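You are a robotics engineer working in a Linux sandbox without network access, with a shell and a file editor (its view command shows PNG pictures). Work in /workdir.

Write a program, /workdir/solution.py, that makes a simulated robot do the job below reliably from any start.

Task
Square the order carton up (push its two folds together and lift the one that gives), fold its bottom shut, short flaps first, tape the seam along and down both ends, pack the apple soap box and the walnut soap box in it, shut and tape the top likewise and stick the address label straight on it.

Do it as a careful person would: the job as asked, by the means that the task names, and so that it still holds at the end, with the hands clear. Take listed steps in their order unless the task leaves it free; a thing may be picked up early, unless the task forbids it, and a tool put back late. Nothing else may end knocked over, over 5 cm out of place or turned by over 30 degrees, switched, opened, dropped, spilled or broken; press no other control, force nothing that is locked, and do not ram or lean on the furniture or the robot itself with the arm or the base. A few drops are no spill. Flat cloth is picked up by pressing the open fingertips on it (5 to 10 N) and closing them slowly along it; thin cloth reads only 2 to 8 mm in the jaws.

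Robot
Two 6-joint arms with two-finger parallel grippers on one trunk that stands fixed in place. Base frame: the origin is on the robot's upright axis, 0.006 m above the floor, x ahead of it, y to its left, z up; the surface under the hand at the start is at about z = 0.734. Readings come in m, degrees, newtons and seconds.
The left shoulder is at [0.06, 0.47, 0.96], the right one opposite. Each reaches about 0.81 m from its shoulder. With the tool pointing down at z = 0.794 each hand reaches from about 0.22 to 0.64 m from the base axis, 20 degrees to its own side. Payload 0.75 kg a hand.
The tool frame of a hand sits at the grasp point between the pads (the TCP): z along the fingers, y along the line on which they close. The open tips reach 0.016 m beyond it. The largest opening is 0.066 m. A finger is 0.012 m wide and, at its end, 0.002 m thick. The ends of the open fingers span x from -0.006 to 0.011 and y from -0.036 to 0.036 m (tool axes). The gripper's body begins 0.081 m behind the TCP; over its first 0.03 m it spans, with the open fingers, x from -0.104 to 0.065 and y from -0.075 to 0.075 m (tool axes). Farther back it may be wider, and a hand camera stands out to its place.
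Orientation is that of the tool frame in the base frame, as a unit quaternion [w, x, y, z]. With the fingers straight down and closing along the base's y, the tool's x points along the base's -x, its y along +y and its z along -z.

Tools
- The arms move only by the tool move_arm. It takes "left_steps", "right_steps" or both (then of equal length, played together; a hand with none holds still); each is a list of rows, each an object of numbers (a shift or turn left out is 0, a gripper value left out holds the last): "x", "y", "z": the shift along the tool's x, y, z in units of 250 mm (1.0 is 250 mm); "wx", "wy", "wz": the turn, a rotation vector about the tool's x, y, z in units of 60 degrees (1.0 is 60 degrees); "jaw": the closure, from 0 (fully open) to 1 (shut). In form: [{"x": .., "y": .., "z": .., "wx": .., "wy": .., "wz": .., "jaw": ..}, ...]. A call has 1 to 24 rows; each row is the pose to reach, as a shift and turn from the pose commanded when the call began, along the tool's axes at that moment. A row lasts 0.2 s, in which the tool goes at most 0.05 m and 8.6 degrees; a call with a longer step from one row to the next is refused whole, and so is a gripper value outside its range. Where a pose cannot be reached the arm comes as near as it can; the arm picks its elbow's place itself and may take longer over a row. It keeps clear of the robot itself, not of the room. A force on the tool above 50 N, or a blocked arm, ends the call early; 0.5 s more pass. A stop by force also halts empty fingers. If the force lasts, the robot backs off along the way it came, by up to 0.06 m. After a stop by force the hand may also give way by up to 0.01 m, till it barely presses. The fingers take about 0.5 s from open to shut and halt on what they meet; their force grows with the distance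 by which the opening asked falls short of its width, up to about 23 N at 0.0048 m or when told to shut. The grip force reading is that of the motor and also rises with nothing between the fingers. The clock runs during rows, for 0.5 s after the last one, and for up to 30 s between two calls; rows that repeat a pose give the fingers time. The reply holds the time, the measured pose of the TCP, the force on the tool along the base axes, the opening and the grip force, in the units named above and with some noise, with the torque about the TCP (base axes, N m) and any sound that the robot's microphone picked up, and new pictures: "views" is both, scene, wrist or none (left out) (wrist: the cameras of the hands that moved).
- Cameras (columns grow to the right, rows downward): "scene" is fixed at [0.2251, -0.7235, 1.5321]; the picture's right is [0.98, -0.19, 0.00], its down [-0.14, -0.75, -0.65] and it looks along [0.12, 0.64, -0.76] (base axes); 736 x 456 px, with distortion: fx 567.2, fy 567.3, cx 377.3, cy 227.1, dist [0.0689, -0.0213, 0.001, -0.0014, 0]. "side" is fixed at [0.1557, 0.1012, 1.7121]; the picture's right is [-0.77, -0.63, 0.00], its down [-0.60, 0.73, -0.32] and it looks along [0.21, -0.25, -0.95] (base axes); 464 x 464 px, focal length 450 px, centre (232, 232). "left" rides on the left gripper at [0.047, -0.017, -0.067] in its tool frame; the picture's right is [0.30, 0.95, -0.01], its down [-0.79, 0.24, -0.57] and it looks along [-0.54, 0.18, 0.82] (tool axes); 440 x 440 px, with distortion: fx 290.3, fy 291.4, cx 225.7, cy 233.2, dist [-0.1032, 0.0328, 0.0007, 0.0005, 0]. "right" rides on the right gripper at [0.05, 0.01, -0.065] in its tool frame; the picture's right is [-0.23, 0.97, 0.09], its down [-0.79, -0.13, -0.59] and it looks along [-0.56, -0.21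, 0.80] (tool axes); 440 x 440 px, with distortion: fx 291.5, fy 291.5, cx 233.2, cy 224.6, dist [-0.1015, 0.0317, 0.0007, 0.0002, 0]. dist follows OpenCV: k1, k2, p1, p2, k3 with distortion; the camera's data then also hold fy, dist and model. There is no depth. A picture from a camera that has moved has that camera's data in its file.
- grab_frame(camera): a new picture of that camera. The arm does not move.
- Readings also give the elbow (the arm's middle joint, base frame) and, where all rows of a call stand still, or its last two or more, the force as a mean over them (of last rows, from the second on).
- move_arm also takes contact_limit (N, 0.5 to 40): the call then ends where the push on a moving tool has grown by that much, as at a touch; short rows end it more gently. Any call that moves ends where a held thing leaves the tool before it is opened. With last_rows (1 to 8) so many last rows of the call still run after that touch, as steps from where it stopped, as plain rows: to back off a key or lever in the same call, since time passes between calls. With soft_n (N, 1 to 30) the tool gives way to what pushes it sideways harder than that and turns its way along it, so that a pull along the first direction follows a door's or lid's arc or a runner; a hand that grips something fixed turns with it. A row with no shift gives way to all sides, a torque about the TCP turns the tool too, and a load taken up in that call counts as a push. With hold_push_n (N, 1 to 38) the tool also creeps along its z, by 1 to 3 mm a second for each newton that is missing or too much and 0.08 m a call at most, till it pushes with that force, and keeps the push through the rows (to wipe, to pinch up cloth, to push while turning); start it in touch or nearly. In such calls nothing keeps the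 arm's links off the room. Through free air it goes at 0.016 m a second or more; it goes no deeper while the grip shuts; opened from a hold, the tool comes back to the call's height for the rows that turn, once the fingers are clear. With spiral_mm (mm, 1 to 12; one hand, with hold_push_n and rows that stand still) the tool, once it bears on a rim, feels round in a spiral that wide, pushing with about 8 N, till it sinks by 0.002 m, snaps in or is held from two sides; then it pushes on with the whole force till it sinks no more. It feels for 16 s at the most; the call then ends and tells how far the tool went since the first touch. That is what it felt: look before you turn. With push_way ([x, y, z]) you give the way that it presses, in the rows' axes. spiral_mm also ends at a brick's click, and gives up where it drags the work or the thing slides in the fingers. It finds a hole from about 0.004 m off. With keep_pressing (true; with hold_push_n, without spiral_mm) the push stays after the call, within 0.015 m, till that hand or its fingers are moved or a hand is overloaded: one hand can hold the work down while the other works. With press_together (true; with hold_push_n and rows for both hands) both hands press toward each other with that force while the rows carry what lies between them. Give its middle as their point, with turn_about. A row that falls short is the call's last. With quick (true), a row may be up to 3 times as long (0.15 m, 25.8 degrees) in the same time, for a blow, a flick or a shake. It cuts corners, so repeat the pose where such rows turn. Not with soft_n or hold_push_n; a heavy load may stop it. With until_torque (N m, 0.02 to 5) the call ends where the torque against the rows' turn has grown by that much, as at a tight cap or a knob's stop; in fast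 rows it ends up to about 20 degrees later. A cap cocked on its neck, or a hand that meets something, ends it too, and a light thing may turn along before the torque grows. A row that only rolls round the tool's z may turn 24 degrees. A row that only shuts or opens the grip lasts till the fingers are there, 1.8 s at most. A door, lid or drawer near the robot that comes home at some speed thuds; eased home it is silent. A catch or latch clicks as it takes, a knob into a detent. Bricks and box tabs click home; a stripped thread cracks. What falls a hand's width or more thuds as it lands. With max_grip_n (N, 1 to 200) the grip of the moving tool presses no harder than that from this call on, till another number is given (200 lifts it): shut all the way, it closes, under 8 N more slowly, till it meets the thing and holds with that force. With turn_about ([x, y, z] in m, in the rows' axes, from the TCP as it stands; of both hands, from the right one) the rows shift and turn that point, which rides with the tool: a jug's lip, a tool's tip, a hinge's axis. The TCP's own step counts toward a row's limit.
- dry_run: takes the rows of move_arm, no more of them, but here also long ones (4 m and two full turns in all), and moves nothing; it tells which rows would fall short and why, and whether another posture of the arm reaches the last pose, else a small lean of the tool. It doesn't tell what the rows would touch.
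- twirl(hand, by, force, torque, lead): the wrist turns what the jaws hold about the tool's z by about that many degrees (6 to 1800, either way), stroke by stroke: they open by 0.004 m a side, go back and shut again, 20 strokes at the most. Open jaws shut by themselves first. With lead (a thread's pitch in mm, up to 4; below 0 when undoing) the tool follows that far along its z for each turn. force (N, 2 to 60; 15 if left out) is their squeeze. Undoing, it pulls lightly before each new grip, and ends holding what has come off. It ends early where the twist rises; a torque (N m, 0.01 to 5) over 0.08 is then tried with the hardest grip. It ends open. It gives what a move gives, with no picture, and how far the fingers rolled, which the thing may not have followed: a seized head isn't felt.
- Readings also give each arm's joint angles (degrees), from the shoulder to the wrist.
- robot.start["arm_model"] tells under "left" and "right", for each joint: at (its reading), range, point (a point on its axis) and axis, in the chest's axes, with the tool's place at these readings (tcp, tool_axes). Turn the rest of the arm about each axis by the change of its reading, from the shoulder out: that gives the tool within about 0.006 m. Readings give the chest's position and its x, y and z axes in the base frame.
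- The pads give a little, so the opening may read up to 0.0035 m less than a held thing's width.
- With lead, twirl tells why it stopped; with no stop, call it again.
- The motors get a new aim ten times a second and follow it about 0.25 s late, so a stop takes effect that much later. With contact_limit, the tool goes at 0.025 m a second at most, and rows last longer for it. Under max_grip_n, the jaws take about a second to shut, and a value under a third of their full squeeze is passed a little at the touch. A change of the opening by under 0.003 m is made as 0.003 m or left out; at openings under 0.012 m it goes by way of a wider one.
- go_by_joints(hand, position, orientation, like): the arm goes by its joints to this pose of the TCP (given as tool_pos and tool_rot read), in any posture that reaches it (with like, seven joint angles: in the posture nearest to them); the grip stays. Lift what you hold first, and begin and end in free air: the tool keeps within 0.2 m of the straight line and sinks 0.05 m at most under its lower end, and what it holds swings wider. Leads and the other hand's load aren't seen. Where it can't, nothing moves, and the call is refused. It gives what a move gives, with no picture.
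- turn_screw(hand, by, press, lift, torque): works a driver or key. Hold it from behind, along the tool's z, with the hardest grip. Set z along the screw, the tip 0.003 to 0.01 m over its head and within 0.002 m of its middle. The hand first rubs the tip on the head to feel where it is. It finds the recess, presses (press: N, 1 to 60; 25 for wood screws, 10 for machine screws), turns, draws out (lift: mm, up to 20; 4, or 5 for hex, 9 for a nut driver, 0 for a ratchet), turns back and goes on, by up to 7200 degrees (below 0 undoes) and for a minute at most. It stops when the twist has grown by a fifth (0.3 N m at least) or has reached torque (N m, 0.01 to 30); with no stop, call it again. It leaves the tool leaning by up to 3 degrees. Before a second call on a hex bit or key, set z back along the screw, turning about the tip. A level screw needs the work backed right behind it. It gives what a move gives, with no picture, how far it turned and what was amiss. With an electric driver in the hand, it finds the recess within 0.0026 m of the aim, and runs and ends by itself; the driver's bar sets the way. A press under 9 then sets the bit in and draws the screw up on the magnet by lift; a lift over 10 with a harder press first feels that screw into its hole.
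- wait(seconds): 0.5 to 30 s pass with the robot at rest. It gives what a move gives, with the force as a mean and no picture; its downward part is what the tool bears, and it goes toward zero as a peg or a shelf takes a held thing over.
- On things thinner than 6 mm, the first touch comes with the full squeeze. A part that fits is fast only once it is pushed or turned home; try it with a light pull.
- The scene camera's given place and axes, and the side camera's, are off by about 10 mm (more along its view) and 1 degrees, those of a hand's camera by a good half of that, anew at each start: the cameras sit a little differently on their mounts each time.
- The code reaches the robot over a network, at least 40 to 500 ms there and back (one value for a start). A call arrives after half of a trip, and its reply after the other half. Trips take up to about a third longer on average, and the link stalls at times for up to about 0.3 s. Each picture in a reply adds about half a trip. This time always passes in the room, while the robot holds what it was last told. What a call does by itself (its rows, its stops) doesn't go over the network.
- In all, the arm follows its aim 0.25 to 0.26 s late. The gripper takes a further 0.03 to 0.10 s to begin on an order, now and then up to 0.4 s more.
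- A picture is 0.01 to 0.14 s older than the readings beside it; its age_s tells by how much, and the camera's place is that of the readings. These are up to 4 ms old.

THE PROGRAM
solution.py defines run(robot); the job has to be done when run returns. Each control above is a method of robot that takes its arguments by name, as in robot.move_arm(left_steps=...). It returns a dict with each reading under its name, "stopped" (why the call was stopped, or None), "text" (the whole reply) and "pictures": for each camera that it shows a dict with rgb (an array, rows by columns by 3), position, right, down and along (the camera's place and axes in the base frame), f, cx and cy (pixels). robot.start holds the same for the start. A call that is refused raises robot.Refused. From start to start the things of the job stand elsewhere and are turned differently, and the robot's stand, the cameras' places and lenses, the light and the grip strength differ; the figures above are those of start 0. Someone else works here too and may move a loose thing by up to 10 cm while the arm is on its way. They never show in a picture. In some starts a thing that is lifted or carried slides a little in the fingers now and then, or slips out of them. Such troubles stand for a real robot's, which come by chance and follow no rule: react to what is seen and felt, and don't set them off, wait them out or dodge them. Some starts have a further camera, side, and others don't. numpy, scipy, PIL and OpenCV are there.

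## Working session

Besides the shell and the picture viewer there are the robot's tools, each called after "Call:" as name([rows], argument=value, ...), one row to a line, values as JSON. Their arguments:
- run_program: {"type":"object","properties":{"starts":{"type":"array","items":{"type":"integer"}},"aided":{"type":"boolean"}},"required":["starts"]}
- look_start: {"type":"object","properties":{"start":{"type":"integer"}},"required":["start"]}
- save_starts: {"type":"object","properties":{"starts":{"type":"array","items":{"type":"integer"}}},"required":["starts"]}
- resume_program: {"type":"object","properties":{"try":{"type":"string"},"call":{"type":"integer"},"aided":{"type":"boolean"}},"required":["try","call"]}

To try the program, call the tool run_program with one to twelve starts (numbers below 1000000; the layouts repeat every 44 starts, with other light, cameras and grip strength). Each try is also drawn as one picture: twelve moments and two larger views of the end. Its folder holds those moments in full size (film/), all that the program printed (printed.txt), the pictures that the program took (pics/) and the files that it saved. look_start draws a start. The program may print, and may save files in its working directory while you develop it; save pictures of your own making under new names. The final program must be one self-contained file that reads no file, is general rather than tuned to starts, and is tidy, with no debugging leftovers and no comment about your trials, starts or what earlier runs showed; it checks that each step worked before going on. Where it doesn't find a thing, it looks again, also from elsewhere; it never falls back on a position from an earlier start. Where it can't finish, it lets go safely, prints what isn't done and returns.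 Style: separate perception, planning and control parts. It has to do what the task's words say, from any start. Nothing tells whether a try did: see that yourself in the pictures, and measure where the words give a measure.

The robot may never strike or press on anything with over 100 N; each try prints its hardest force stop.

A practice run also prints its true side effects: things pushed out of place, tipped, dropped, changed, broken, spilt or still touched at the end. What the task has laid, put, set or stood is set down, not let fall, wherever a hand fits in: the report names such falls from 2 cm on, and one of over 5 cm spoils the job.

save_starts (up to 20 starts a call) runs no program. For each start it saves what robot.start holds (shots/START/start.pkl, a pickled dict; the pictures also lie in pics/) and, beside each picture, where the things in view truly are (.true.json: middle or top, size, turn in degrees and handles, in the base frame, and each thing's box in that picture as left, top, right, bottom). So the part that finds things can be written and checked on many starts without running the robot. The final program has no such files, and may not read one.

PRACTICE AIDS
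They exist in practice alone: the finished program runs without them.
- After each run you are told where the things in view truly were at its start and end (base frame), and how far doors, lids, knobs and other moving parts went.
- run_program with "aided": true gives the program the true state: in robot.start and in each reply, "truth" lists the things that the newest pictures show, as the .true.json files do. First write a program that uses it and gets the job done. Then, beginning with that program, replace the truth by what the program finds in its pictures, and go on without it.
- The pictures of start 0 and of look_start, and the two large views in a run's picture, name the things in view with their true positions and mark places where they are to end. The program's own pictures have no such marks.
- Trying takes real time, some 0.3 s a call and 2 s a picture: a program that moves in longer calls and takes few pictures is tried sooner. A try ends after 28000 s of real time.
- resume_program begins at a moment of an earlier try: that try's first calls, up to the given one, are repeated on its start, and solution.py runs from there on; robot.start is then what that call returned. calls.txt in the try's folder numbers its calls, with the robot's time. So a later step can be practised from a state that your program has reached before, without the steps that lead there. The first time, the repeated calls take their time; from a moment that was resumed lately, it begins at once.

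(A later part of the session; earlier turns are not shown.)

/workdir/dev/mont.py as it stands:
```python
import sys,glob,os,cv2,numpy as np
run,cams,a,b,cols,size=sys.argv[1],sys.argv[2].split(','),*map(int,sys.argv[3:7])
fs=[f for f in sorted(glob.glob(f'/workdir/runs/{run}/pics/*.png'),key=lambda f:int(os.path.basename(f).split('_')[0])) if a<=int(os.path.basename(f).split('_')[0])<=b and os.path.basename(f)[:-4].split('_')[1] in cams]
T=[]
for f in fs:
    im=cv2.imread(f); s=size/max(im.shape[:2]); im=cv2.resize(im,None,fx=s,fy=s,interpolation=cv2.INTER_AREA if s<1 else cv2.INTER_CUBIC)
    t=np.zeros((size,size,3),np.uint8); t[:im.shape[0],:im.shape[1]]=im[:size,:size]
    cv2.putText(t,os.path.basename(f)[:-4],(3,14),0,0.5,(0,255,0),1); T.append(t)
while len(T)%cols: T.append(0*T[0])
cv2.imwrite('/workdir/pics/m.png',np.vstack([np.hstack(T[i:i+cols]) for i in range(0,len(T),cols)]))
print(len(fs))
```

View /workdir/pics/m.png

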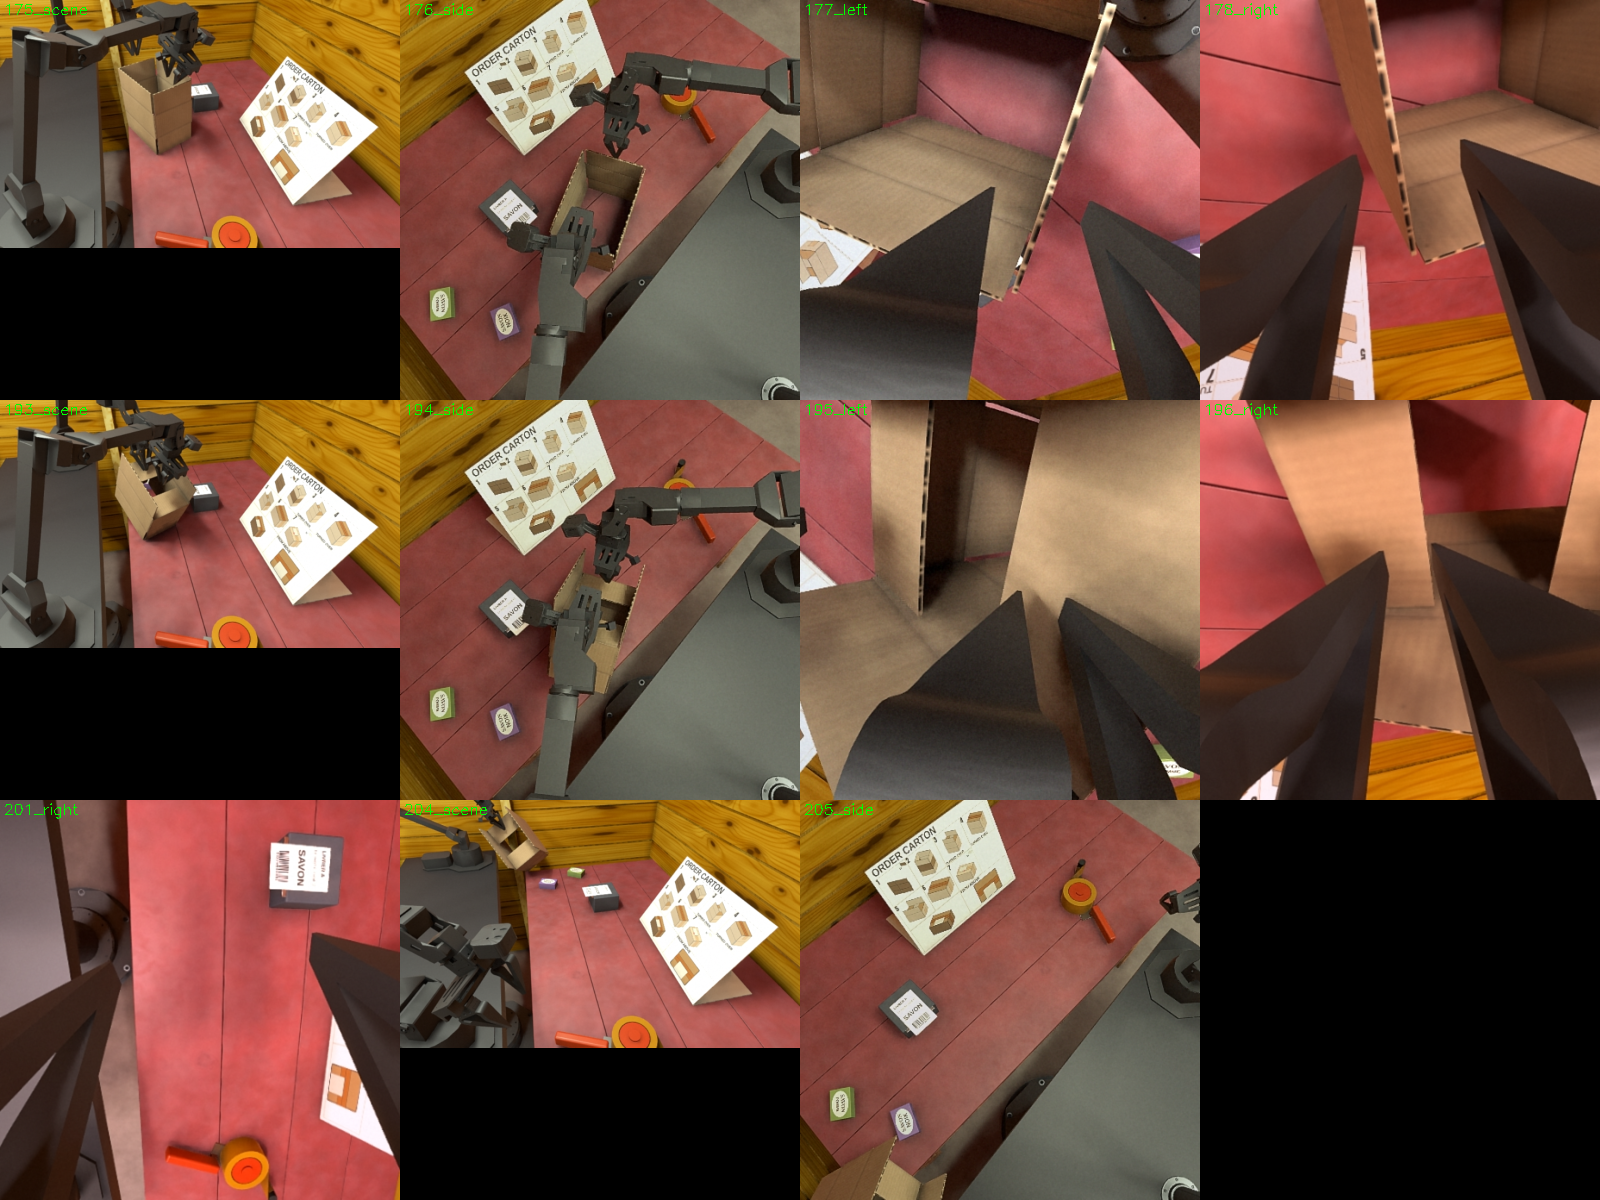

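```bash
cd /workdir && python - <<'EOF'
import cv2,numpy as np
R='runs/119_start2217/pics/'
a=cv2.resize(cv2.imread(R+'193_scene.png')[0:280,180:420],None,fx=3,fy=3,interpolation=cv2.INTER_CUBIC)
b=cv2.resize(cv2.imread(R+'195_left.png'),(840,840),interpolation=cv2.INTER_CUBIC)
c=cv2.resize(cv2.imread(R+'204_scene.png')[0:140,100:280],None,fx=4,fy=4,interpolation=cv2.INTER_CUBIC)
d=cv2.resize(cv2.imread(R+'194_side.png')[150:360,100:310],(840,840),interpolation=cv2.INTER_CUBIC)[140:700]
g=lambda x:(255*(x/255.)**0.6).astype(np.uint8)
cv2.imwrite('pics/m.png',g(np.vstack([np.hstack([a,b]),np.hstack([c,d])])))
EOF
```

```text
(no output)
```

View /workdir/pics/m.png

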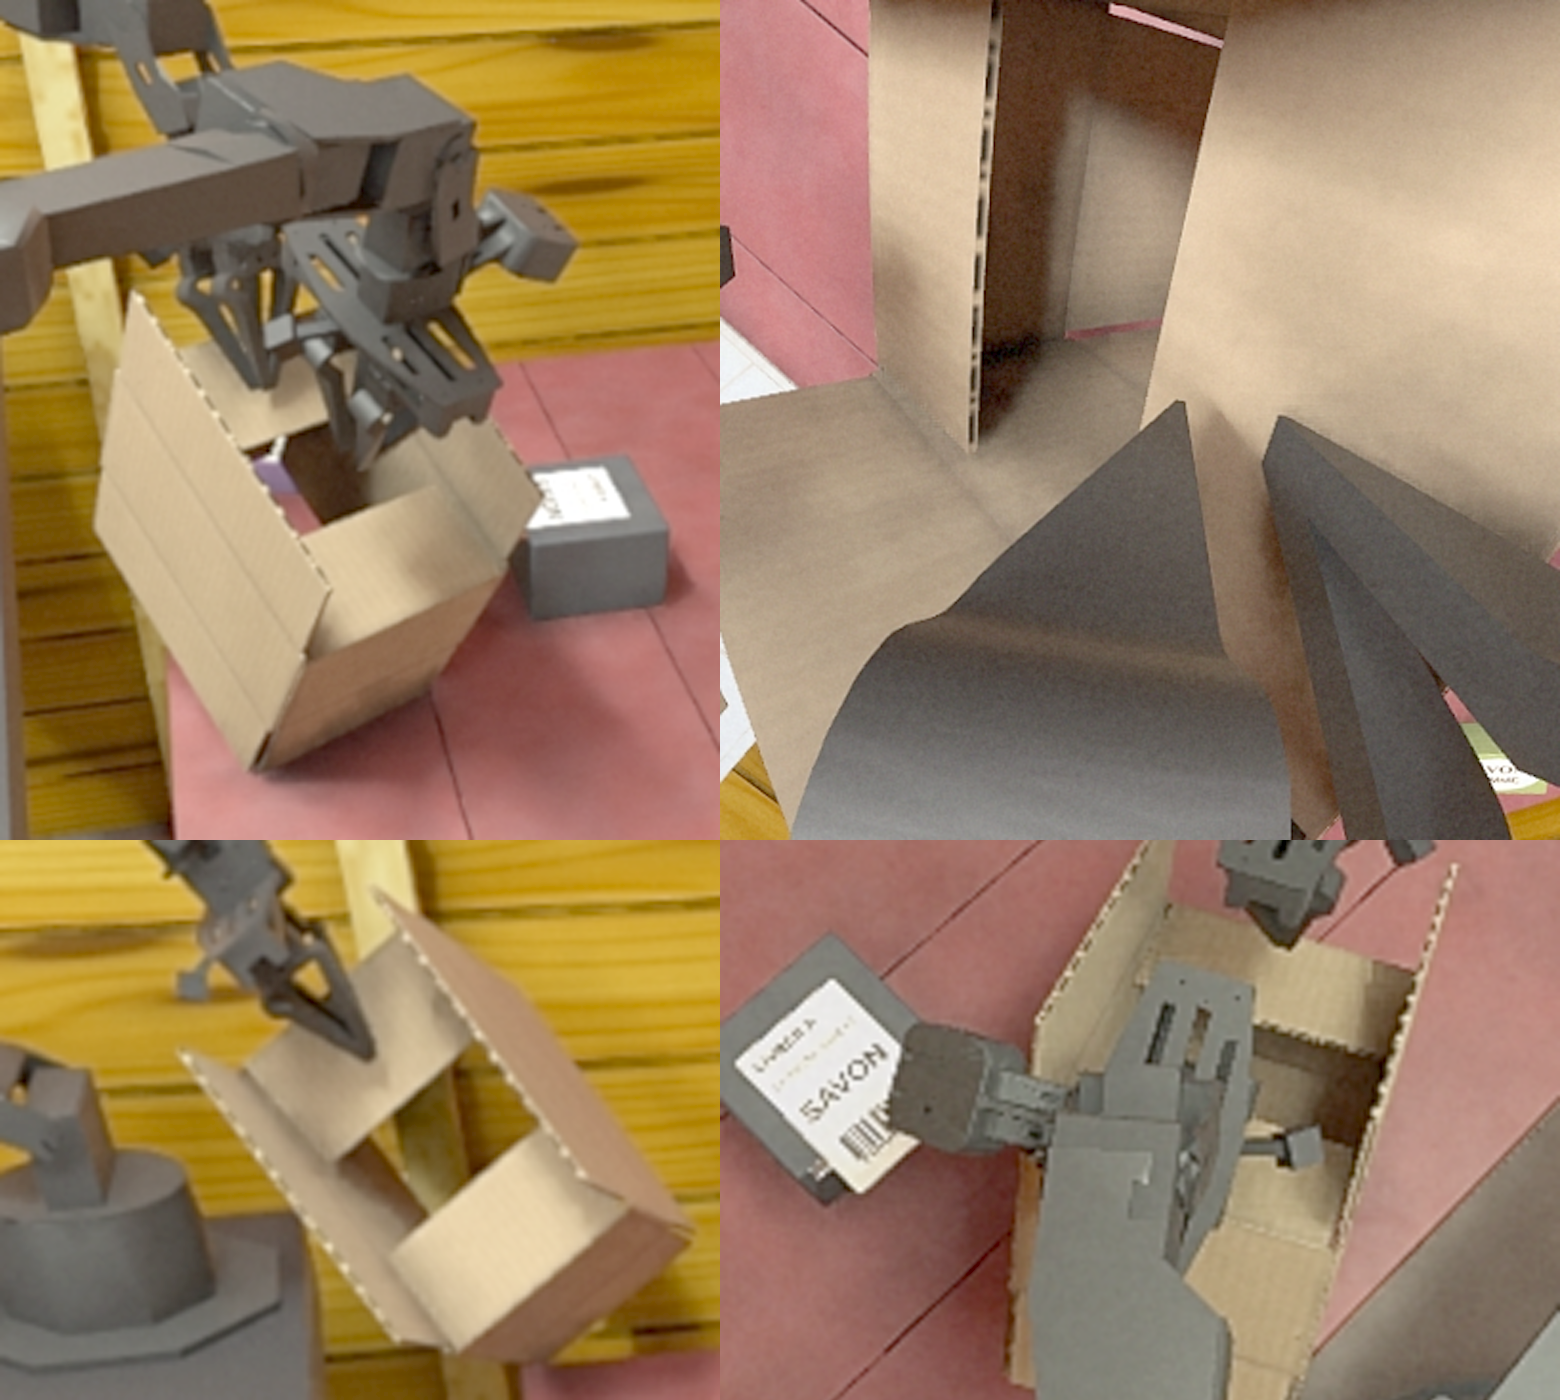

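View /workdir/runs/119_start2212/film.png

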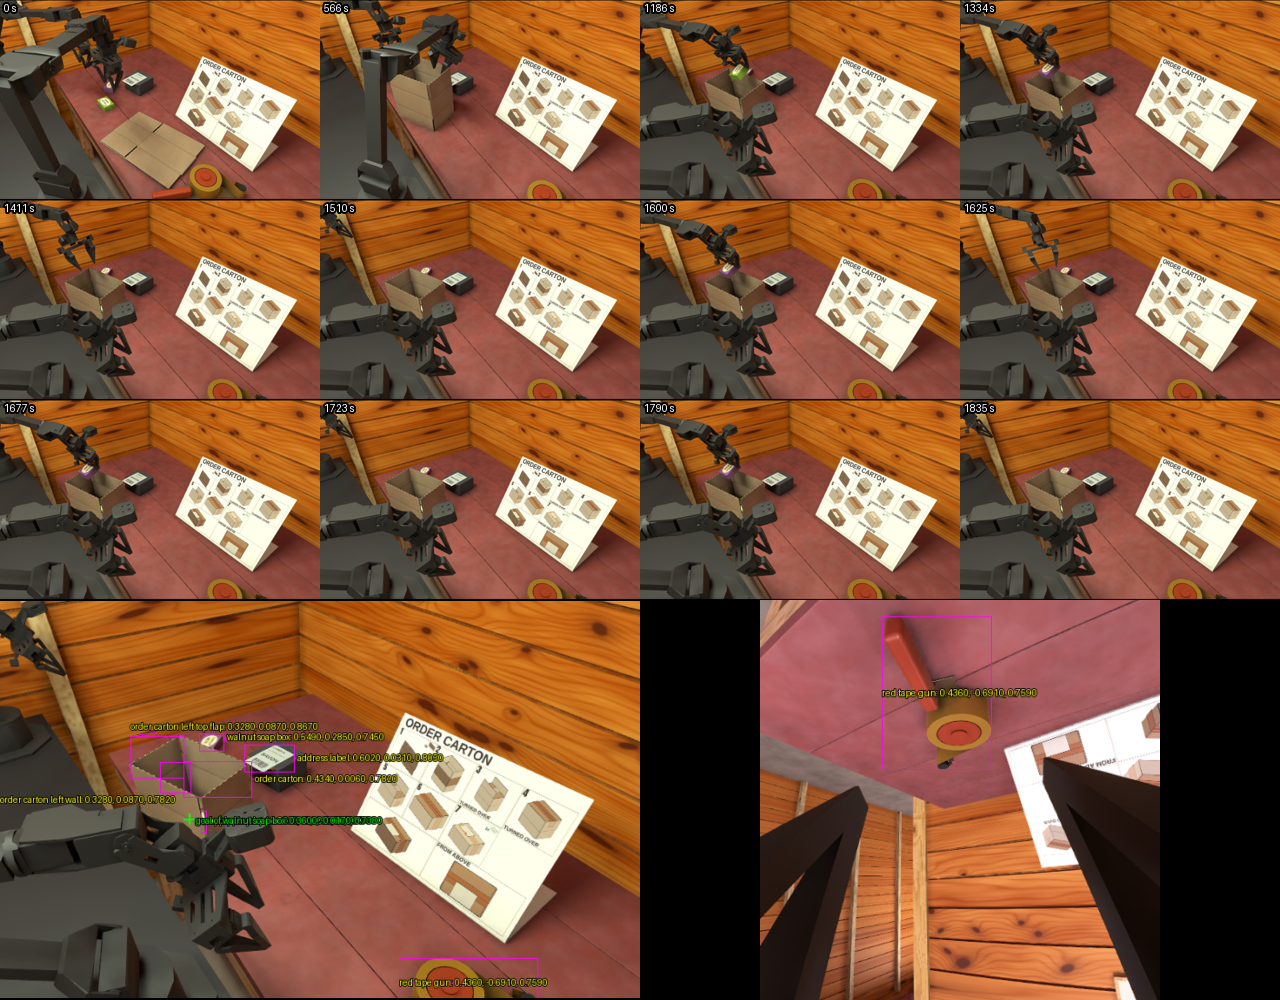

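```bash
cd /workdir && cat src/50_perception.py; ls runs/119_start2212/pics | grep png | tr '\n' ' ' | sed 's/.png//g' | cut -c1-5000
```

```text
# ======================================================================================
# Perception: finding things, and calibrating arms and cameras on them
# ======================================================================================

CHANCE = 0.35  # the support that an outline gets from edges that have nothing to do with it


def spread(half, step):
    count = int(half / step + 0.5)
    return np.arange(-count, count + 1) * step


def agreement(thing, views):
    """How well the views bear the thing's outline out (0 to 1), and how many of its points are in sight."""
    outline, solids, support, count = thing.outline(), thing.solids(), 0.0, 0
    for view in views:
        reach = max(2.0, 0.0016 * view.focal[0] / np.linalg.norm(outline.points.mean(0) - view.eye))
        borne, clear = view.support(*view.normals(outline[view.sees(outline, solids)]), reach)
        support, count = support + borne.sum(), count + clear.sum()
    return support / max(count, 1), count


def evidence(thing, views):
    share, count = agreement(thing, views)
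    return (share - 0.2) * count


def resemblance(thing, views):
    """How much of the thing shows its tint in the views, from 0 to 1."""
    alike, clear = np.sum([view.likeness(thing.patches(), thing.tint) for view in views], (0, 2))
    return alike / max(clear, 1)


def scan(variants, views, half, step, keep=4):
    """Slide each variant of a thing over the table, half (x, y) to either side; gives the best distinct finds."""
    everywhere = np.stack(np.meshgrid(spread(half[0], step), spread(half[1], step), [0.0]), -1).reshape(-1, 1, 3)

    def edges(view, shown, shifts, count):
        """How much better than by chance the view bears out about so many points of an outline, for each shift."""
        shown = shown[::len(shown.points) // count + 1]
        points = (shown.points + shifts).astype(np.float32)
        at = view.project(points)
        normals = (view.project(points + 1e-3 * shown.along) - at)[..., ::-1] * [-1, 1]
        support, clear = view.support(at, normals, 1.5 + step * view.focal[0] / np.linalg.norm(view.eye - variants[0].place))
        return (support - CHANCE * clear).sum(1) / max(len(shown.points), 1)

    finds = []
    for thing in variants:
        outline, solids, patches = thing.outline(), thing.solids(), thing.patches()
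        sights, colour = [(view, outline[view.sees(outline, solids)]) for view in views], 0
        for view in views:
            alike, clear = view.likeness(patches[::len(patches) // 40 + 1] + everywhere, thing.tint)
            colour = colour + 0.6 * (alike - CHANCE * clear).mean(1)
        likely = np.argsort(-colour - sum(edges(*sight, everywhere, 24) for sight in sights if len(everywhere) > 300))[:300]
        shifts = everywhere[likely]
        score = colour[likely] + sum(edges(*sight, shifts, 130) for sight in sights)
        for _ in range(keep):
            shift = shifts[score.argmax(), 0]
            finds.append((score.max(), thing.moved(shift)))
            score[np.linalg.norm(shifts[:, 0] - shift, axis=1) < 1.5 * step] = -9
    best = []
    for _, thing in sorted(finds, key=lambda find: -find[0]):
        if len(best) < keep and all(apart(thing, other) > 1.3 * step for other in best):
            best.append(thing)
    return best


def apart(thing, other):
    """How far two states of a thing are from each other, at the most."""
    return np.linalg.norm(thing.solids().corners() - other.solids().corners(), axis=-1).max()


def refine(thing, views, reaches=(5, 3, 2, 1.3, 1), **doubts):
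    """Fit the thing's place, and further values that are named with their doubt, to the views."""
    doubts = {"x": 0.01, "y": 0.01, "yaw": 5, **doubts}
    cameras = [view.T for view in views]

    def moved(x):
        return thing.changed(**{name: getattr(thing, name) + doubt * step for (name, doubt), step in zip(doubts.items(), x)})

    return moved(settle(lambda x: (moved(x).outline(), moved(x).solids(), cameras), np.zeros(len(doubts)), views, reaches))


def locate(variants, views, half, step, keep=4, **doubts):
    """The best fit, starting from what a scan finds and from the middle variant, which is preferred a little."""
    def merit(thing):
        return evidence(thing, views) * (0.2 + resemblance(thing, views)) * (1.1 if apart(thing, expected) < 0.005 else 1)

    expected = variants[len(variants) // 2]
    return max((refine(thing, views, **doubts) for thing in [expected, *scan(variants, views, half, step, keep)]), key=merit)


def turned(thing, half, step):
    return [thing.changed(yaw=thing.yaw + by) for by in spread(half, step)]


def follow(thing, views, wide, flaps_known=False):
    """Find a thing again close to where it is expected (0), in a wide area round that (1), or lying any way in a wider one (2)."""
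    half, step, turns = ((0.02, 0.005, (6, 3)), (0.14, 0.009, (42, 6)), (0.3, 0.009, (90 if isinstance(thing, Carton) else 176, 8)))[wide]
    if isinstance(thing, Soap) and wide:
        turns = 84, 12
    if not isinstance(thing, Carton) or thing.corner < 5 and wide < 2:
        return locate(turned(thing, *turns), views, (half, half), step, 3)
    if thing.strips or thing.below:
        corners = [thing.corner]
    else:
        corners = np.arange(2, 125, 11.0) if wide else np.maximum(thing.corner + spread(12, 6), 2)
    variants = [variant.changed(corner=corner) for variant in turned(thing, *turns) for corner in corners]
    found = locate(variants, views, (half, half), step, 3, corner=5, **{f"flap{k}": 4 for k in range(4) if not thing.strips})
    if flaps_known or thing.strips or isinstance(thing, LyingCarton) or convincing(found, views) and not wide:
        return found
    return follow(with_flaps_found(found, LONG + SHORT, views), views, 0, True)


def with_flaps_found(carton, flaps, views):
    """The carton with these flaps at the angles that the views show, whatever was expected."""
    for k in flaps:
        carton = max((carton.folded([k], angle) for angle in np.arange(-10.0, 125, 2.5)),
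                     key=lambda other: evidence(other, views) - 0.1 * abs(other.flaps - carton.flaps).sum())
    return carton


def convincing(thing, views):
    """Do the views together bear the thing out well enough, or does a hand's view do so beyond doubt?"""
    def shown(views, least):
        share, count = agreement(thing, views)
        return share > least and count > 35 and resemblance(thing, views) >= thing.tinted

    return shown(views, 0.47) or any(shown([view], 0.75) for view in views if view.name in HANDS)


def lies_in(carton, tint, view):
    """Does a view from above show this tint on the carton's floor, in places that differ in hue from the card?"""
    floor = apply(carton.T, list(product(spread(0.1, 0.004), spread(0.072, 0.004), [0.038])))
    tones, (alike, _) = view.tone[view.index(view.project(floor))], view.likeness(floor, tint)
    off_hue = tones @ unit(np.cross([1, 1, 1], np.median(tones, 0)))
    D("  packed", alike[abs(off_hue) > 0.075].sum())  #D
    return alike[abs(off_hue) > 0.075].sum() > 20


def shows_tape(wall, view):
    """Does the upper middle of an end wall, given by its frame, look brighter and redder than the bare card to either side?"""
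    tones = []
    for places in ((-0.008, 0, 0.008), (-0.05, -0.04, 0.04, 0.05)):
        at = view.index(view.project(apply(wall, list(product(places, [-CARD / 2], (0.02, 0.024, 0.028, 0.032))))))
        if not view.clear[at].any():
            return False
        tones.append(np.median(view.tone[at][view.clear[at]], 0))
    D("  tape", view.name, tones[0] - tones[1])  #D
    return (tones[0] - tones[1]) @ (1, -1, -0.3) > 0.06


def table_edge(things, views):
    """The table's near edge, as a frame whose x points onto the table: the line at which the table's colour begins."""
    solids, table = sum((thing.solids() for thing in things), Boxes()).grown(0.006), things[0].table
    xs, ys, best = np.arange(0.12, 0.45, 0.005), np.arange(-0.55, 0.38, 0.015), (-1, None)
    points = np.stack(np.meshgrid(xs, ys, [table]), -1).reshape(-1, 3)
    seen, alike = 0, 0
    for view in views:
        at = view.index(view.project(points))
        shown, hue = view.clear[at] & ~hidden(points, view.eye, solids), view.tone[at] @ [1, -1, 0]
        usual = hue[shown & (points[:, 0] > 0.36)]
        if len(usual) > 50:
            seen, alike = seen + shown, alike + shown * (hue > 0.6 * np.median(usual))
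    wood = ((alike > 0.7 * seen) | hidden(points, points.mean(0) + 9 * UP, solids)).reshape(len(ys), len(xs))
    for turn in spread(12, 1):
        profile = np.mean([np.interp(xs - y * sin(turn), xs, row) for y, row in zip(ys, wood)], 0)
        rise = ndimage.gaussian_filter1d(profile, 2, order=1)
        if rise.max() > best[0]:
            best = rise.max(), pose((xs[rise.argmax()], 0, table), rotation(UP, turn))
    return best[1]


class Calibration:
    """What the readings get wrong: each arm's base and joint zeros, and how each camera sits."""

    ARM = np.r_[[0.006] * 3, [0.008] * 3, np.radians([1.2, 1, 1, 4, 2.5, 4])]
    HAND_CAMERA = np.r_[[0.0006] * 3, 0.008, 0.008, 0.004]  # turning about the fingertips
    FIXED_CAMERA = np.r_[0.008, 0.008, 0.015, [0.015] * 3]

    def __init__(self, cameras):
        self.cameras = list(cameras)
        self.arms = {hand: Arm(hand) for hand in HANDS}
        self.seats = dict.fromkeys(HANDS, np.eye(4))
        self.adopt(np.zeros(24 + 6 * len(self.cameras)))

    def adopt(self, x):
        self.x = x
        for arm, errors in zip(self.arms.values(), x[:24].reshape(2, 12) * self.ARM):
            arm.base, arm.offsets = pose(arm.shoulder) @ untwist(errors[:6]), errors[6:]
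        doubts = [self.HAND_CAMERA if name in HANDS else self.FIXED_CAMERA for name in self.cameras]
        self.mounts = dict(zip(self.cameras, untwist(x[24:].reshape(-1, 6) * doubts)))
        for hand, seat in self.seats.items():
            self.mounts[hand] = seat @ pose(0.097 * UP) @ self.mounts[hand] @ pose(-0.097 * UP)

    def true_poses(self, views):
        poses = np.array([view.given @ self.mounts[view.name] for view in views])
        for hand, arm in self.arms.items():
            own = [k for k, view in enumerate(views) if view.name == hand]
            if own:
                q = np.array([views[k].joints[hand] for k in own])
                poses[own] = arm.forward(q) @ inverse(Arm(hand).forward(q)) @ poses[own]
        return poses

    def prepare(self, view, margin=0.008):
        """Put a view's camera where it truly is, and leave the robot out of its picture."""
        view.T = self.true_poses([view])[0]
        hulls = [STAND.grown(margin - 0.004).corners()]
        for hand, arm in self.arms.items():
            q, gap = view.joints[hand], view.gaps[hand]
            own = hand == view.name
            hulls.append(apply(arm.forward(q), finger_wedges(gap)) if own else arm.boxes(q, gap).grown(margin).corners())
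        view.cover(np.concatenate(hulls))
        return view

    def improve(self, things, views, reaches, steady=0.15):
        """Fit the errors, the table's height and the places of the things to the views, all together."""
        count = len(self.x)

        def moved(x):
            steps = x[count + 1:].reshape(-1, 3) * (0.03, 0.03, 5)
            return [thing.changed(x=thing.x + dx, y=thing.y + dy, yaw=thing.yaw + turn, table=things[0].table + 0.03 * x[count])
                    for thing, (dx, dy, turn) in zip(things, steps)]

        def arrange(x):
            self.adopt(x[:count])
            now = moved(x)
            solids = sum((thing.solids() for thing in now), Boxes())
            return Outline.joined([thing.outline() for thing in now]), solids, self.true_poses(views)

        return moved(settle(arrange, np.r_[self.x, np.zeros(1 + 3 * len(things))], views, reaches, steady))

    def begin(self, carton, views, mounts):
        """A first calibration, on the flat carton. Gives where that lies."""
        self.seats = {hand: seat_of(mounts[hand], [view for view in views if view.name == hand]) for hand in HANDS}
        self.adopt(0 * self.x)
        for margin, span in ((0.025, 11), (0.015, 7), (0.01, 3)):
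            carton = self.rough(carton, [self.prepare(view, margin) for view in views], span)
        return self.improve([carton], [self.prepare(view) for view in views], (4, 3, 2, 1.5, 1, 1))[0]

    def rough(self, carton, views, span):
        """Fit each view's camera to the flat carton on its own, and the errors to those poses."""
        poses = [pose_over(carton, view, span if view.name in HANDS else 3) for view in views]
        weights = np.array([np.clip(evidence(carton, [view]) / 30, 0, 1) for view in views])
        marks = carton.outline().points[::40]

        def sights(cameras):
            return (marks - cameras[:, None, :3, 3]) @ cameras[:, :3, :3]

        wanted = sights(np.array(poses))

        def misfit(x):
            self.adopt(x[4:])
            cameras = pose(x[:3] * 0.02) @ about(carton.place, UP, x[3] * 2) @ self.true_poses(views)
            off = (sights(cameras) - wanted).reshape(len(views), -1) / (0.004 * np.sqrt(len(marks)))
            size = (off * off).sum(1, keepdims=True) + 1e-9
            return np.r_[x, (2 * weights[:, None] * off * np.sqrt(6 * np.log1p(size / 6) / size)).ravel()]

        x = least_squares(misfit, np.zeros(4 + len(self.x))).x
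        self.adopt(x[4:])
        place = carton.place - x[:3] * 0.02
        return carton.changed(x=place[0], y=place[1], table=place[2], yaw=carton.yaw - x[3] * 2)


FINGER_EDGES = Outline.joined([Outline.line(*np.multiply(ends, (1, side, 1)) / 1000, count, (-UP, -UP)) for side in (1, -1)
                               for *ends, count in (((-13.6, 35.9, -15.6), (-2.3, 32.8, 16), 14),
                                                    ((-2.3, 32.8, 16), (8, 32.9, 16.3), 6),
                                                    ((7.4, 34.7, 16.2), (12.2, 45.4, -8.1), 14))])


def seat_of(mount, views):
    """How a hand's camera is off its stated mount. The open fingers tell, which alone stand still in its pictures."""
    view = View("", dict(views[0].picture, rgb=np.mean([view.picture["rgb"] for view in views], 0)), None, None)
    view.T = mount
    shifts = np.array(list(product(spread(0.014, 0.002), spread(0.014, 0.002), spread(0.021, 0.003))))
    seen = apply(inverse(mount), FINGER_EDGES.points) - shifts[:, None]
    start = pose(shifts[view.support(view.pixels(seen), view.normals(FINGER_EDGES)[1], 7)[0].sum(1).argmax()])
    settle(lambda x: (FINGER_EDGES, HAND_BOXES[:1], [mount @ start @ untwist(x * 0.008)]), np.zeros(6), [view], (6, 4, 3, 2, 1.3, 1), 0.01)
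    return inverse(mount) @ view.T


def pose_over(thing, view, span):
    """Find a camera's pose from a thing in its picture, though it may be turned by so many degrees."""
    outline, solids = thing.outline(), thing.solids()
    shown = outline[view.sees(outline, solids)][::3]
    degrees = np.array(list(product(spread(span, 1), spread(span, 1), spread(span, 2.5))))
    cameras = view.T @ pose(R=Rotation.from_rotvec(np.radians(degrees)).as_matrix())
    edges, patches = (view.eye + (points - view.eye) @ cameras[:, :3, :3] @ view.T[:3, :3].T
                      for points in (shown.points, thing.patches()[::2]))
    (support, clear), (alike, bare) = view.support(view.project(edges), view.normals(shown)[1], 7), view.likeness(patches, thing.tint)
    start = cameras[((support - CHANCE * clear).sum(1) + (alike - 0.5 * bare).sum(1) - 9 * ((degrees / span) ** 2).sum(1)).argmax()]
    settle(lambda x: (outline, solids, [start @ untwist(x * np.repeat([0.006, 0.03], 3))]), np.zeros(6), [view], (6, 4, 3, 2, 1.3, 1))
    return view.T
000_left 000_right 000_scene 000_side 008_scene 009_side 013_left 016_left 018_left 022_left 025_left 028_left 030_left 036_right 040_right 043_right 045_right 048_right 052_right 055_right 060_scene 061_side 063_left 066_left 071_right 076_scene 077_side 078_left 091_scene 092_side 093_left 095_scene 096_side 097_left 109_scene 110_side 111_left 115_scene 116_side 117_right 127_scene 128_side 129_right 136_scene 137_side 138_left 139_right 154_scene 155_side 156_left 157_right 165_scene 166_side 167_left 168_right 186_scene 187_side 188_left 189_right 192_scene 193_side 194_left 195_right 201_right 205_scene 206_side 220_scene 221_side 222_left 223_right 228_right 231_scene 232_side 235_right 240_scene 241_side 244_right 247_scene 248_side 251_right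 254_scene 255_side 257_scene 258_side 259_scene 260_side 261_scene 262_side 263_scene 264_side 265_scene 266_side 269_scene 270_side 271_left 272_right 286_scene 287_side 288_left 289_right 293_scene 294_side 295_left 296_right 310_scene 311_side 312_left 313_right 317_scene 318_side 319_left 320_right 333_scene 334_side 335_left 336_right 339_scene 340_side 341_left 342_right 346_right 350_scene 351_side 354_scene 355_side 356_left 357_right 370_scene 371_side 372_left 373_right 378_scene 379_side 380_right 394_left 395_scene 396_side 398_scene 399_side 400_left 406_scene 407_side 408_left 447_scene 448_side 450_left 455_right 461_scene 462_side 463_left 464_right 478_scene 479_side 480_left 481_right 485_scene 486_side 487_left 488_right 493_right 496_scene 497_side 512_scene 513_side 514_left 515_right 519_right 523_scene 524_side 527_right 531_scene 532_side 534_right 537_scene 538_side 540_right 543_scene 544_side 546_scene 547_side 548_scene 549_side 551_left 552_scene 553_side 554_scene 555_side 557_left 558_scene 559_side 563_scene 564_side 565_left 573_scene 574_side 584_left 586_scene 587_side 588_left 596_scene 597_side 599_right 602_scene 603_side 605_right 608_scene 609_side 611_right 614_scene 615_side 617_right 620_scene 621_side 631_scene 632_side 633_scene 634_side 636_left 637_scene 638_side 639_scene 640_side 644_scene 645_side 646_left 655_scene 656_side 658_right 661_scene 662_side 664_right 667_scene 668_side 670_right 673_scene 674_side 676_right 679_scene 680_side 688_scene 689_side 690_scene 691_side 694_left 695_scene 696_side 697_scene 698_side 702_scene 703_side 704_left 712_scene 713_side 715_right 718_scene 719_side 721_right 724_scene 725_side 727_right 730_scene 731_side 733_right 736_scene 737_side 747_scene 748_side 749_scene 750_side 753_left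 754_scene 755_side 756_scene 757_side 762_scene 763_side 764_left 772_scene 773_side 775_right 778_scene 779_side 781_right 784_scene 785_side 787_right 790_scene 791_side 793_right 796_scene 797_side 805_scene 806_side 807_scene 808_side 810_left 811_scene 812_side 813_scene 814_side 819_scene 820_side 821_left 828_scene 829_side 831_right 834_scene 835_side 837_right 840_scene 841_side 843_right 846_scene 847_side 849_right 852_scene 853_side 861_scene 862_side 863_scene 864_side 867_left 868_scene 869_side 870_scene 871_side 876_scene 877_side 878_left 890_scene 891_side 893_right 896_scene 897_side 899_right 902_scene 903_side 905_right 908_scene 909_side 911_right 914_scene 915_side 
```

```bash
cd /workdir && python dev/mont.py 119_start2212 scene,side,left,right 596 617 4 400
```

```text
12
```

View /workdir/pics/m.png

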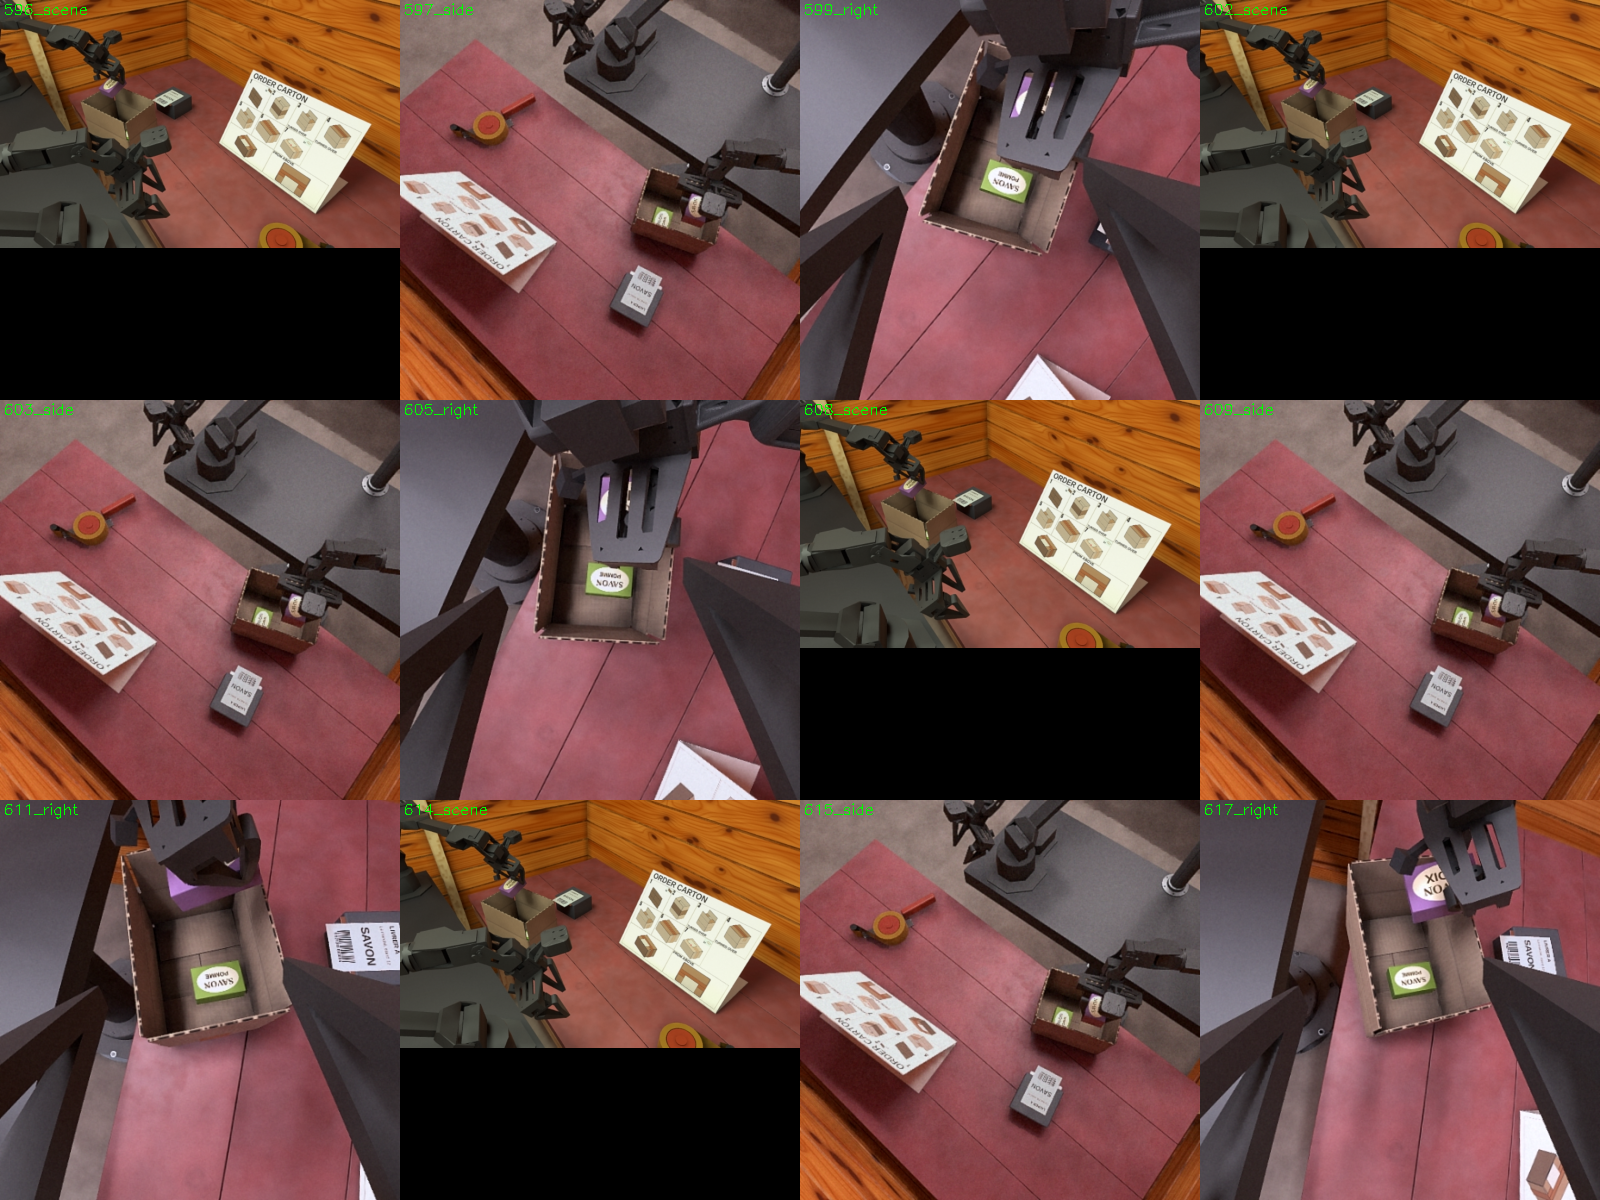

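```bash
cd /workdir && cat src/30_vision.py; grep -n "tint" src/40_things.py
```

```text
# ======================================================================================
# Perception: pictures, and fitting the outlines of known things to their edges
# ======================================================================================

DIRECTIONS = 12  # edges are sorted into so many directions
SLOPE = 4000  # slopes of the tone are kept as whole numbers, so many times their value


class Outline:
    """Points on the edges of a thing, with the edge's direction and the normals of the two faces that meet there."""

    def __init__(self, points, along, faces):
        self.points = np.asarray(points, float)
        self.along = np.broadcast_to(along, self.points.shape)
        self.faces = np.broadcast_to(faces, (len(self.points), 2, 3))

    @classmethod
    def line(cls, a, b, count, faces=(UP, UP)):
        a, b = np.asarray(a, float), np.asarray(b, float)
        return cls(a + np.outer((np.arange(count) + 0.5) / count, b - a), unit(b - a), faces)

    @classmethod
    def circle(cls, centre, radius, count, start=0, stop=360):
        turns = spin(2, np.radians(start + (stop - start) * (np.arange(count) + 0.5) / count))
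        return cls(centre + radius * turns[..., 0], turns[..., 1], (UP, UP))

    @classmethod
    def polygon(cls, corners, spacing, face=UP):
        corners = np.asarray(corners, float)
        return cls.joined([cls.line(a, b, int(np.linalg.norm(b - a) / spacing + 0.53), (face, face))
                           for a, b in zip(corners, np.roll(corners, -1, 0))])

    @classmethod
    def box(cls, half, spacing):
        lines, E = [], np.eye(3)
        for i, j, k in ((0, 1, 2), (1, 2, 0), (2, 0, 1)):
            for s, t in ((1, 1), (1, -1), (-1, 1), (-1, -1)):
                middle = (s * E[j] + t * E[k]) * half
                lines.append(cls.line(middle - E[i] * half, middle + E[i] * half, int(2 * half[i] / spacing), (s * E[j], t * E[k])))
        return cls.joined(lines)

    @classmethod
    def joined(cls, parts):
        return cls(*(np.concatenate([getattr(p, name) for p in parts]) for name in ("points", "along", "faces")))

    def at(self, T):
        return Outline(apply(T, self.points), self.along @ T[:3, :3].T, self.faces @ T[:3, :3].T)

    def __getitem__(self, which):
        return Outline(self.points[which], self.along[which], self.faces[which])


def hidden(points, eye, solids):
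    """Which points lie behind one of the boxes."""
    R, centre = solids.T[:, :3, :3], solids.T[:, None, :3, 3]
    start, ray = (eye - centre) @ R, (points - eye) @ R + 1e-12
    half = np.maximum(solids.half[:, None] - 0.0004, 1e-4) * np.sign(ray)
    enter, leave = ((-half - start) / ray).max(2), ((half - start) / ray).min(2)
    return ((enter < leave) & (enter < 1) & (leave > 0)).any(0)


class View:
    """An undistorted picture with its camera. T is where the camera truly is, as far as known."""

    def __init__(self, name, picture, joints, gaps):
        self.name, self.picture, self.joints, self.gaps = name, picture, joints, gaps
        self.focal = np.array([picture["f"], picture.get("fy", picture["f"])], float)
        self.centre = np.array([picture["cx"], picture["cy"]], float)
        R = Rotation.from_matrix(np.column_stack([picture["right"], picture["down"], picture["along"]])).as_matrix()
        self.given = self.T = pose(picture["position"], R)
        rgb = np.ascontiguousarray(picture["rgb"], np.uint8)
        self.size = np.array(rgb.shape[1::-1])
        K = np.array([[self.focal[0], 0, self.centre[0]], [0, self.focal[1], self.centre[1]], [0, 0, 1]])
        source = cv2.initUndistortRectifyMap(K, np.asarray(picture.get("dist", np.zeros(5)), float), None, K,
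                                             rgb.shape[1::-1], cv2.CV_32FC2)[0]
        self.rgb = cv2.remap(rgb, source, None, cv2.INTER_CUBIC, borderMode=cv2.BORDER_REPLICATE)
        self.inside = ndimage.binary_erosion(((source >= 0) & (source <= self.size - 1)).all(2), iterations=3)
        self.clear = self.inside
        self.slopes = [cv2.Scharr(self.tone, -1, dx, 1 - dx, scale=SLOPE / 32).round().astype(np.int16) for dx in (1, 0)]
        self._tints = {}

    @property
    def tone(self):
        return np.log(cv2.GaussianBlur(self.rgb.astype(np.float32), (0, 0), 0.7) + 30)

    @property
    def eye(self):
        return self.T[:3, 3]

    def pixels(self, seen):
        return self.centre + self.focal * seen[..., :2] / np.maximum(seen[..., 2:], 1e-4)

    def project(self, points):
        return self.pixels((points - self.eye) @ self.T[:3, :3])

    def index(self, pixels):
        whole = np.clip(pixels + 0.5, 0, self.size - 1).astype(int)
        return whole[..., 1], whole[..., 0]

    def cover(self, hulls):
        """Leave out the parts of the picture that these convex bodies (given by their corners) fill."""
        covered = np.zeros(self.inside.shape, np.uint8)
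        for corners in (hulls - self.eye) @ self.T[:3, :3]:
            front, behind = corners[corners[:, 2] > 0.01], corners[corners[:, 2] <= 0.01]
            cuts = [a + (b - a) * (a[2] - 0.01) / (a[2] - b[2]) for a in front for b in behind]
            if len(front):
                cv2.fillConvexPoly(covered, cv2.convexHull(self.pixels(np.vstack([front, *cuts])).astype(np.int32)), 1)
        self.clear = self.inside & (covered == 0)

    def past(self, solids, target):
        """This view, less the parts that those of the boxes fill which are nearer than the target."""
        other = copy.copy(self)
        other.inside, other.distances = self.clear, self.distances
        other.cover(solids.corners()[np.linalg.norm(solids.T[:, :3, 3] - self.eye, axis=1) < np.linalg.norm(target - self.eye)])
        return other

    def sees(self, outline, solids):
        sight = unit(self.eye - outline.points)
        facing = ((outline.faces * sight[:, None]).sum(2) > 0.08).any(1)
        return facing & ~hidden(outline.points, self.eye, solids) & (abs((sight * outline.along).sum(1)) < 0.95)

    def normals(self, outline):
        """Where an outline's points are in the picture, and the directions across it."""
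        at = self.project(outline.points)
        return at, unit(self.project(outline.points + 1e-4 * outline.along) - at + 1e-12) @ [[0, 1], [-1, 0]]

    @lru_cache(8)
    def distances(self):
        """For faint and for strong edges of each direction: how many eighths of a pixel each pixel is from one."""
        dx, dy = np.array(self.slopes, np.float32)
        angle = 0.5 * np.arctan2(2 * cv2.blur((dx * dy).sum(2), (3, 3)), cv2.blur((dx * dx - dy * dy).sum(2), (3, 3)))
        grain = np.median(np.hypot(dx, dy).max(2))
        distances = np.empty((2, DIRECTIONS) + angle.shape, np.uint8)
        for k, least in enumerate((max(0.018 * SLOPE, 2.5 * grain), max(0.05 * SLOPE, 5 * grain))):
            edges = cv2.Canny(*self.slopes, float(0.75 * least), float(1.25 * least), L2gradient=True) > 0
            for d in range(DIRECTIONS):
                alike = edges & (abs(np.sin(angle - d * np.pi / DIRECTIONS)) < 0.27)
                distances[k, d] = np.minimum(8 * cv2.distanceTransform((~alike).astype(np.uint8), cv2.DIST_L2, 3) + 0.5, 255)
        return distances

    def support(self, at, normals, reach):
        """How well an edge within reach (pixels) bears out each point, from 0 to 1, and whether it is in sight."""
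        rows, columns = self.index(at)
        direction = np.round(np.arctan2(normals[..., 1], normals[..., 0]) * DIRECTIONS / np.pi).astype(int) % DIRECTIONS
        off = self.distances()[:, direction, rows, columns].astype(np.float32) / (8 * reach)
        clear = self.clear[rows, columns]
        return np.maximum(1 - off * off, 0).mean(0) * clear, clear

    def likeness(self, points, tint):
        """How well the colour at each point fits the tint, from 0 to 1, and whether it is in sight.

        A tint gives ranges for log(green / red), log(blue / green) and log(green).
        """
        if tint not in self._tints:
            red, green, blue = np.log(cv2.GaussianBlur(self.rgb.astype(np.float32), (0, 0), 1) + 15).transpose(2, 0, 1)
            beyond = [np.maximum(low - value, value - high) for value, (low, high) in zip((green - red, blue - green, green), tint)]
            self._tints[tint] = np.clip(0.8 - np.max(beyond, 0) / 0.12, 0, 1).astype(np.float16)
        at = self.index(self.project(points))
        return self._tints[tint][at] * self.clear[at], self.clear[at]

    def sample(self, image, at):
        values = cv2.remap(image, np.clip(at, -9, 9999).reshape(len(at), -1, 2).astype(np.float32), None, cv2.INTER_LINEAR)
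        return values.reshape(at.shape[:-1] + image.shape[2:])

    def match(self, at, normals, reach):
        """For each point, the likeliest edge on its normal: where it is, and a weight."""
        offsets = np.arange(-np.ceil(2 * reach) - 1, np.ceil(2 * reach) + 2)
        probe = at[:, None] + offsets[:, None] * normals[:, None]
        aside = normals[:, None, ::-1] * [1.2, -1.2]
        dx, dy = (sum(self.sample(slope, probe + k * aside) / (3 * SLOPE) for k in (-1, 0, 1)) for slope in self.slopes)
        nx, ny = normals.T[:, :, None, None]
        across = np.sqrt(((dx * nx + dy * ny) ** 2).mean(2))
        strength = np.maximum(across - 1.5 * np.sqrt(((dx * ny - dy * nx) ** 2).mean(2)), 0)[:, 1:-1]
        before, here, after = across[:, :-2], across[:, 1:-1], across[:, 2:]
        place = offsets[1:-1] + 0.5 * (after - before) / np.maximum(2 * here - before - after, 1e-6)
        weight = (here >= before) * (here > after) * strength ** 2 / (strength ** 2 + 0.03 ** 2)
        best = np.arange(len(at)), (weight * np.exp(-0.5 * (place / reach) ** 2)).argmax(1)
        found = at + np.clip(place[best], -99, 99)[:, None] * normals
        return found, weight[best] * self.clear[self.index(at)] * ~claimed(at, normals, found)


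def claimed(at, normals, found):
    """Which found edges lie clearly nearer to another, parallel line of the outline than to the one that sought them."""
    tangents = normals[:, ::-1] * [1, -1]
    across = abs(found @ normals.T - (at * normals).sum(1))
    along = abs(found @ tangents.T - (at * tangents).sum(1))
    return ((abs(normals @ normals.T) > 0.98) & (along < 7) & (across < np.diag(across)[:, None] - 0.6)).any(1)


def settle(arrange, x, views, reaches, steady=0.25):
    """Fit parameters to the edges in the views, by Gauss-Newton steps with fresh matches and a narrowing search.

    x is scaled so that its prior is a unit normal distribution. arrange(x) gives an outline, the boxes that may hide
    it and the pose of each view's camera. Each camera may besides be turned a little, by about steady degrees.
    """
    turns = np.zeros((len(views), 3))

    def seen(x):
        outline, solids, cameras = arrange(x)
        return outline, solids, np.array(cameras) @ pose(R=Rotation.from_rotvec(np.radians(steady) * turns).as_matrix())

    for reach in reaches:
        outline, solids, cameras = seen(x)
        nudged = [seen(x + nudge) for nudge in 1e-4 * np.eye(len(x))]
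        normal, gradient = np.eye(len(x) + turns.size), np.concatenate([x, turns.ravel()])
        for k, view in enumerate(views):
            view.T = cameras[k]
            shown = np.nonzero(view.sees(outline, solids) & view.clear[view.index(view.project(outline.points))])[0]
            if not len(shown):
                continue
            at, normals = view.normals(outline[shown])
            found, weight = view.match(at, normals, reach)
            local = (outline.points[shown] - view.eye) @ view.T[:3, :3]
            moved = [(o.points[shown] - T[k, :3, 3]) @ T[k, :3, :3] for o, _, T in nudged]
            moved += [local - 1e-4 * np.radians(steady) * np.cross(axis, local) for axis in np.eye(3)]
            J = ((view.pixels(np.array(moved)) - at) * normals).sum(2) / 1e-4
            miss = ((at - found) * normals).sum(1)
            weight = weight / (1 + (miss / (0.8 * reach)) ** 2) ** 2
            columns = np.r_[:len(x), len(x) + 3 * k:len(x) + 3 * k + 3]
            normal[np.ix_(columns, columns)] += (J * weight) @ J.T
            gradient[columns] += J @ (weight * miss)
        step = np.linalg.solve(normal, gradient)
        x, turns = x - step[:len(x)], turns - step[len(x):].reshape(-1, 3)
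    for view, camera in zip(views, arrange(x)[2]):
        view.T = camera
    return x
11:    tint, tinted = None, 0.3  # its colour, and how much of it shows that at the least
39:        """Points at which the thing shows its tint."""
58:    tint = (-0.36, -0.08), (-0.62, -0.16), (3.9, 9)
132:    tints = {"apple": ((-0.07, 0.35), (-1.0, -0.3), (3.9, 9)), "walnut": ((-0.42, -0.14), (0.17, 0.6), (3.5, 9))}
148:    tint = (-0.16, 0.12), (-0.12, 0.16), (0, 9)
162:    tint = (-0.14, 0.1), (-0.15, 0.12), (4.9, 9)
175:    tint = (-0.12, 0.1), (-0.15, 0.12), (4.9, 9)
184:    tint, tinted = ((-3, -0.7), (-0.9, 0.3), (0, 9)), 0  # it is glossy, and known by its shape
```

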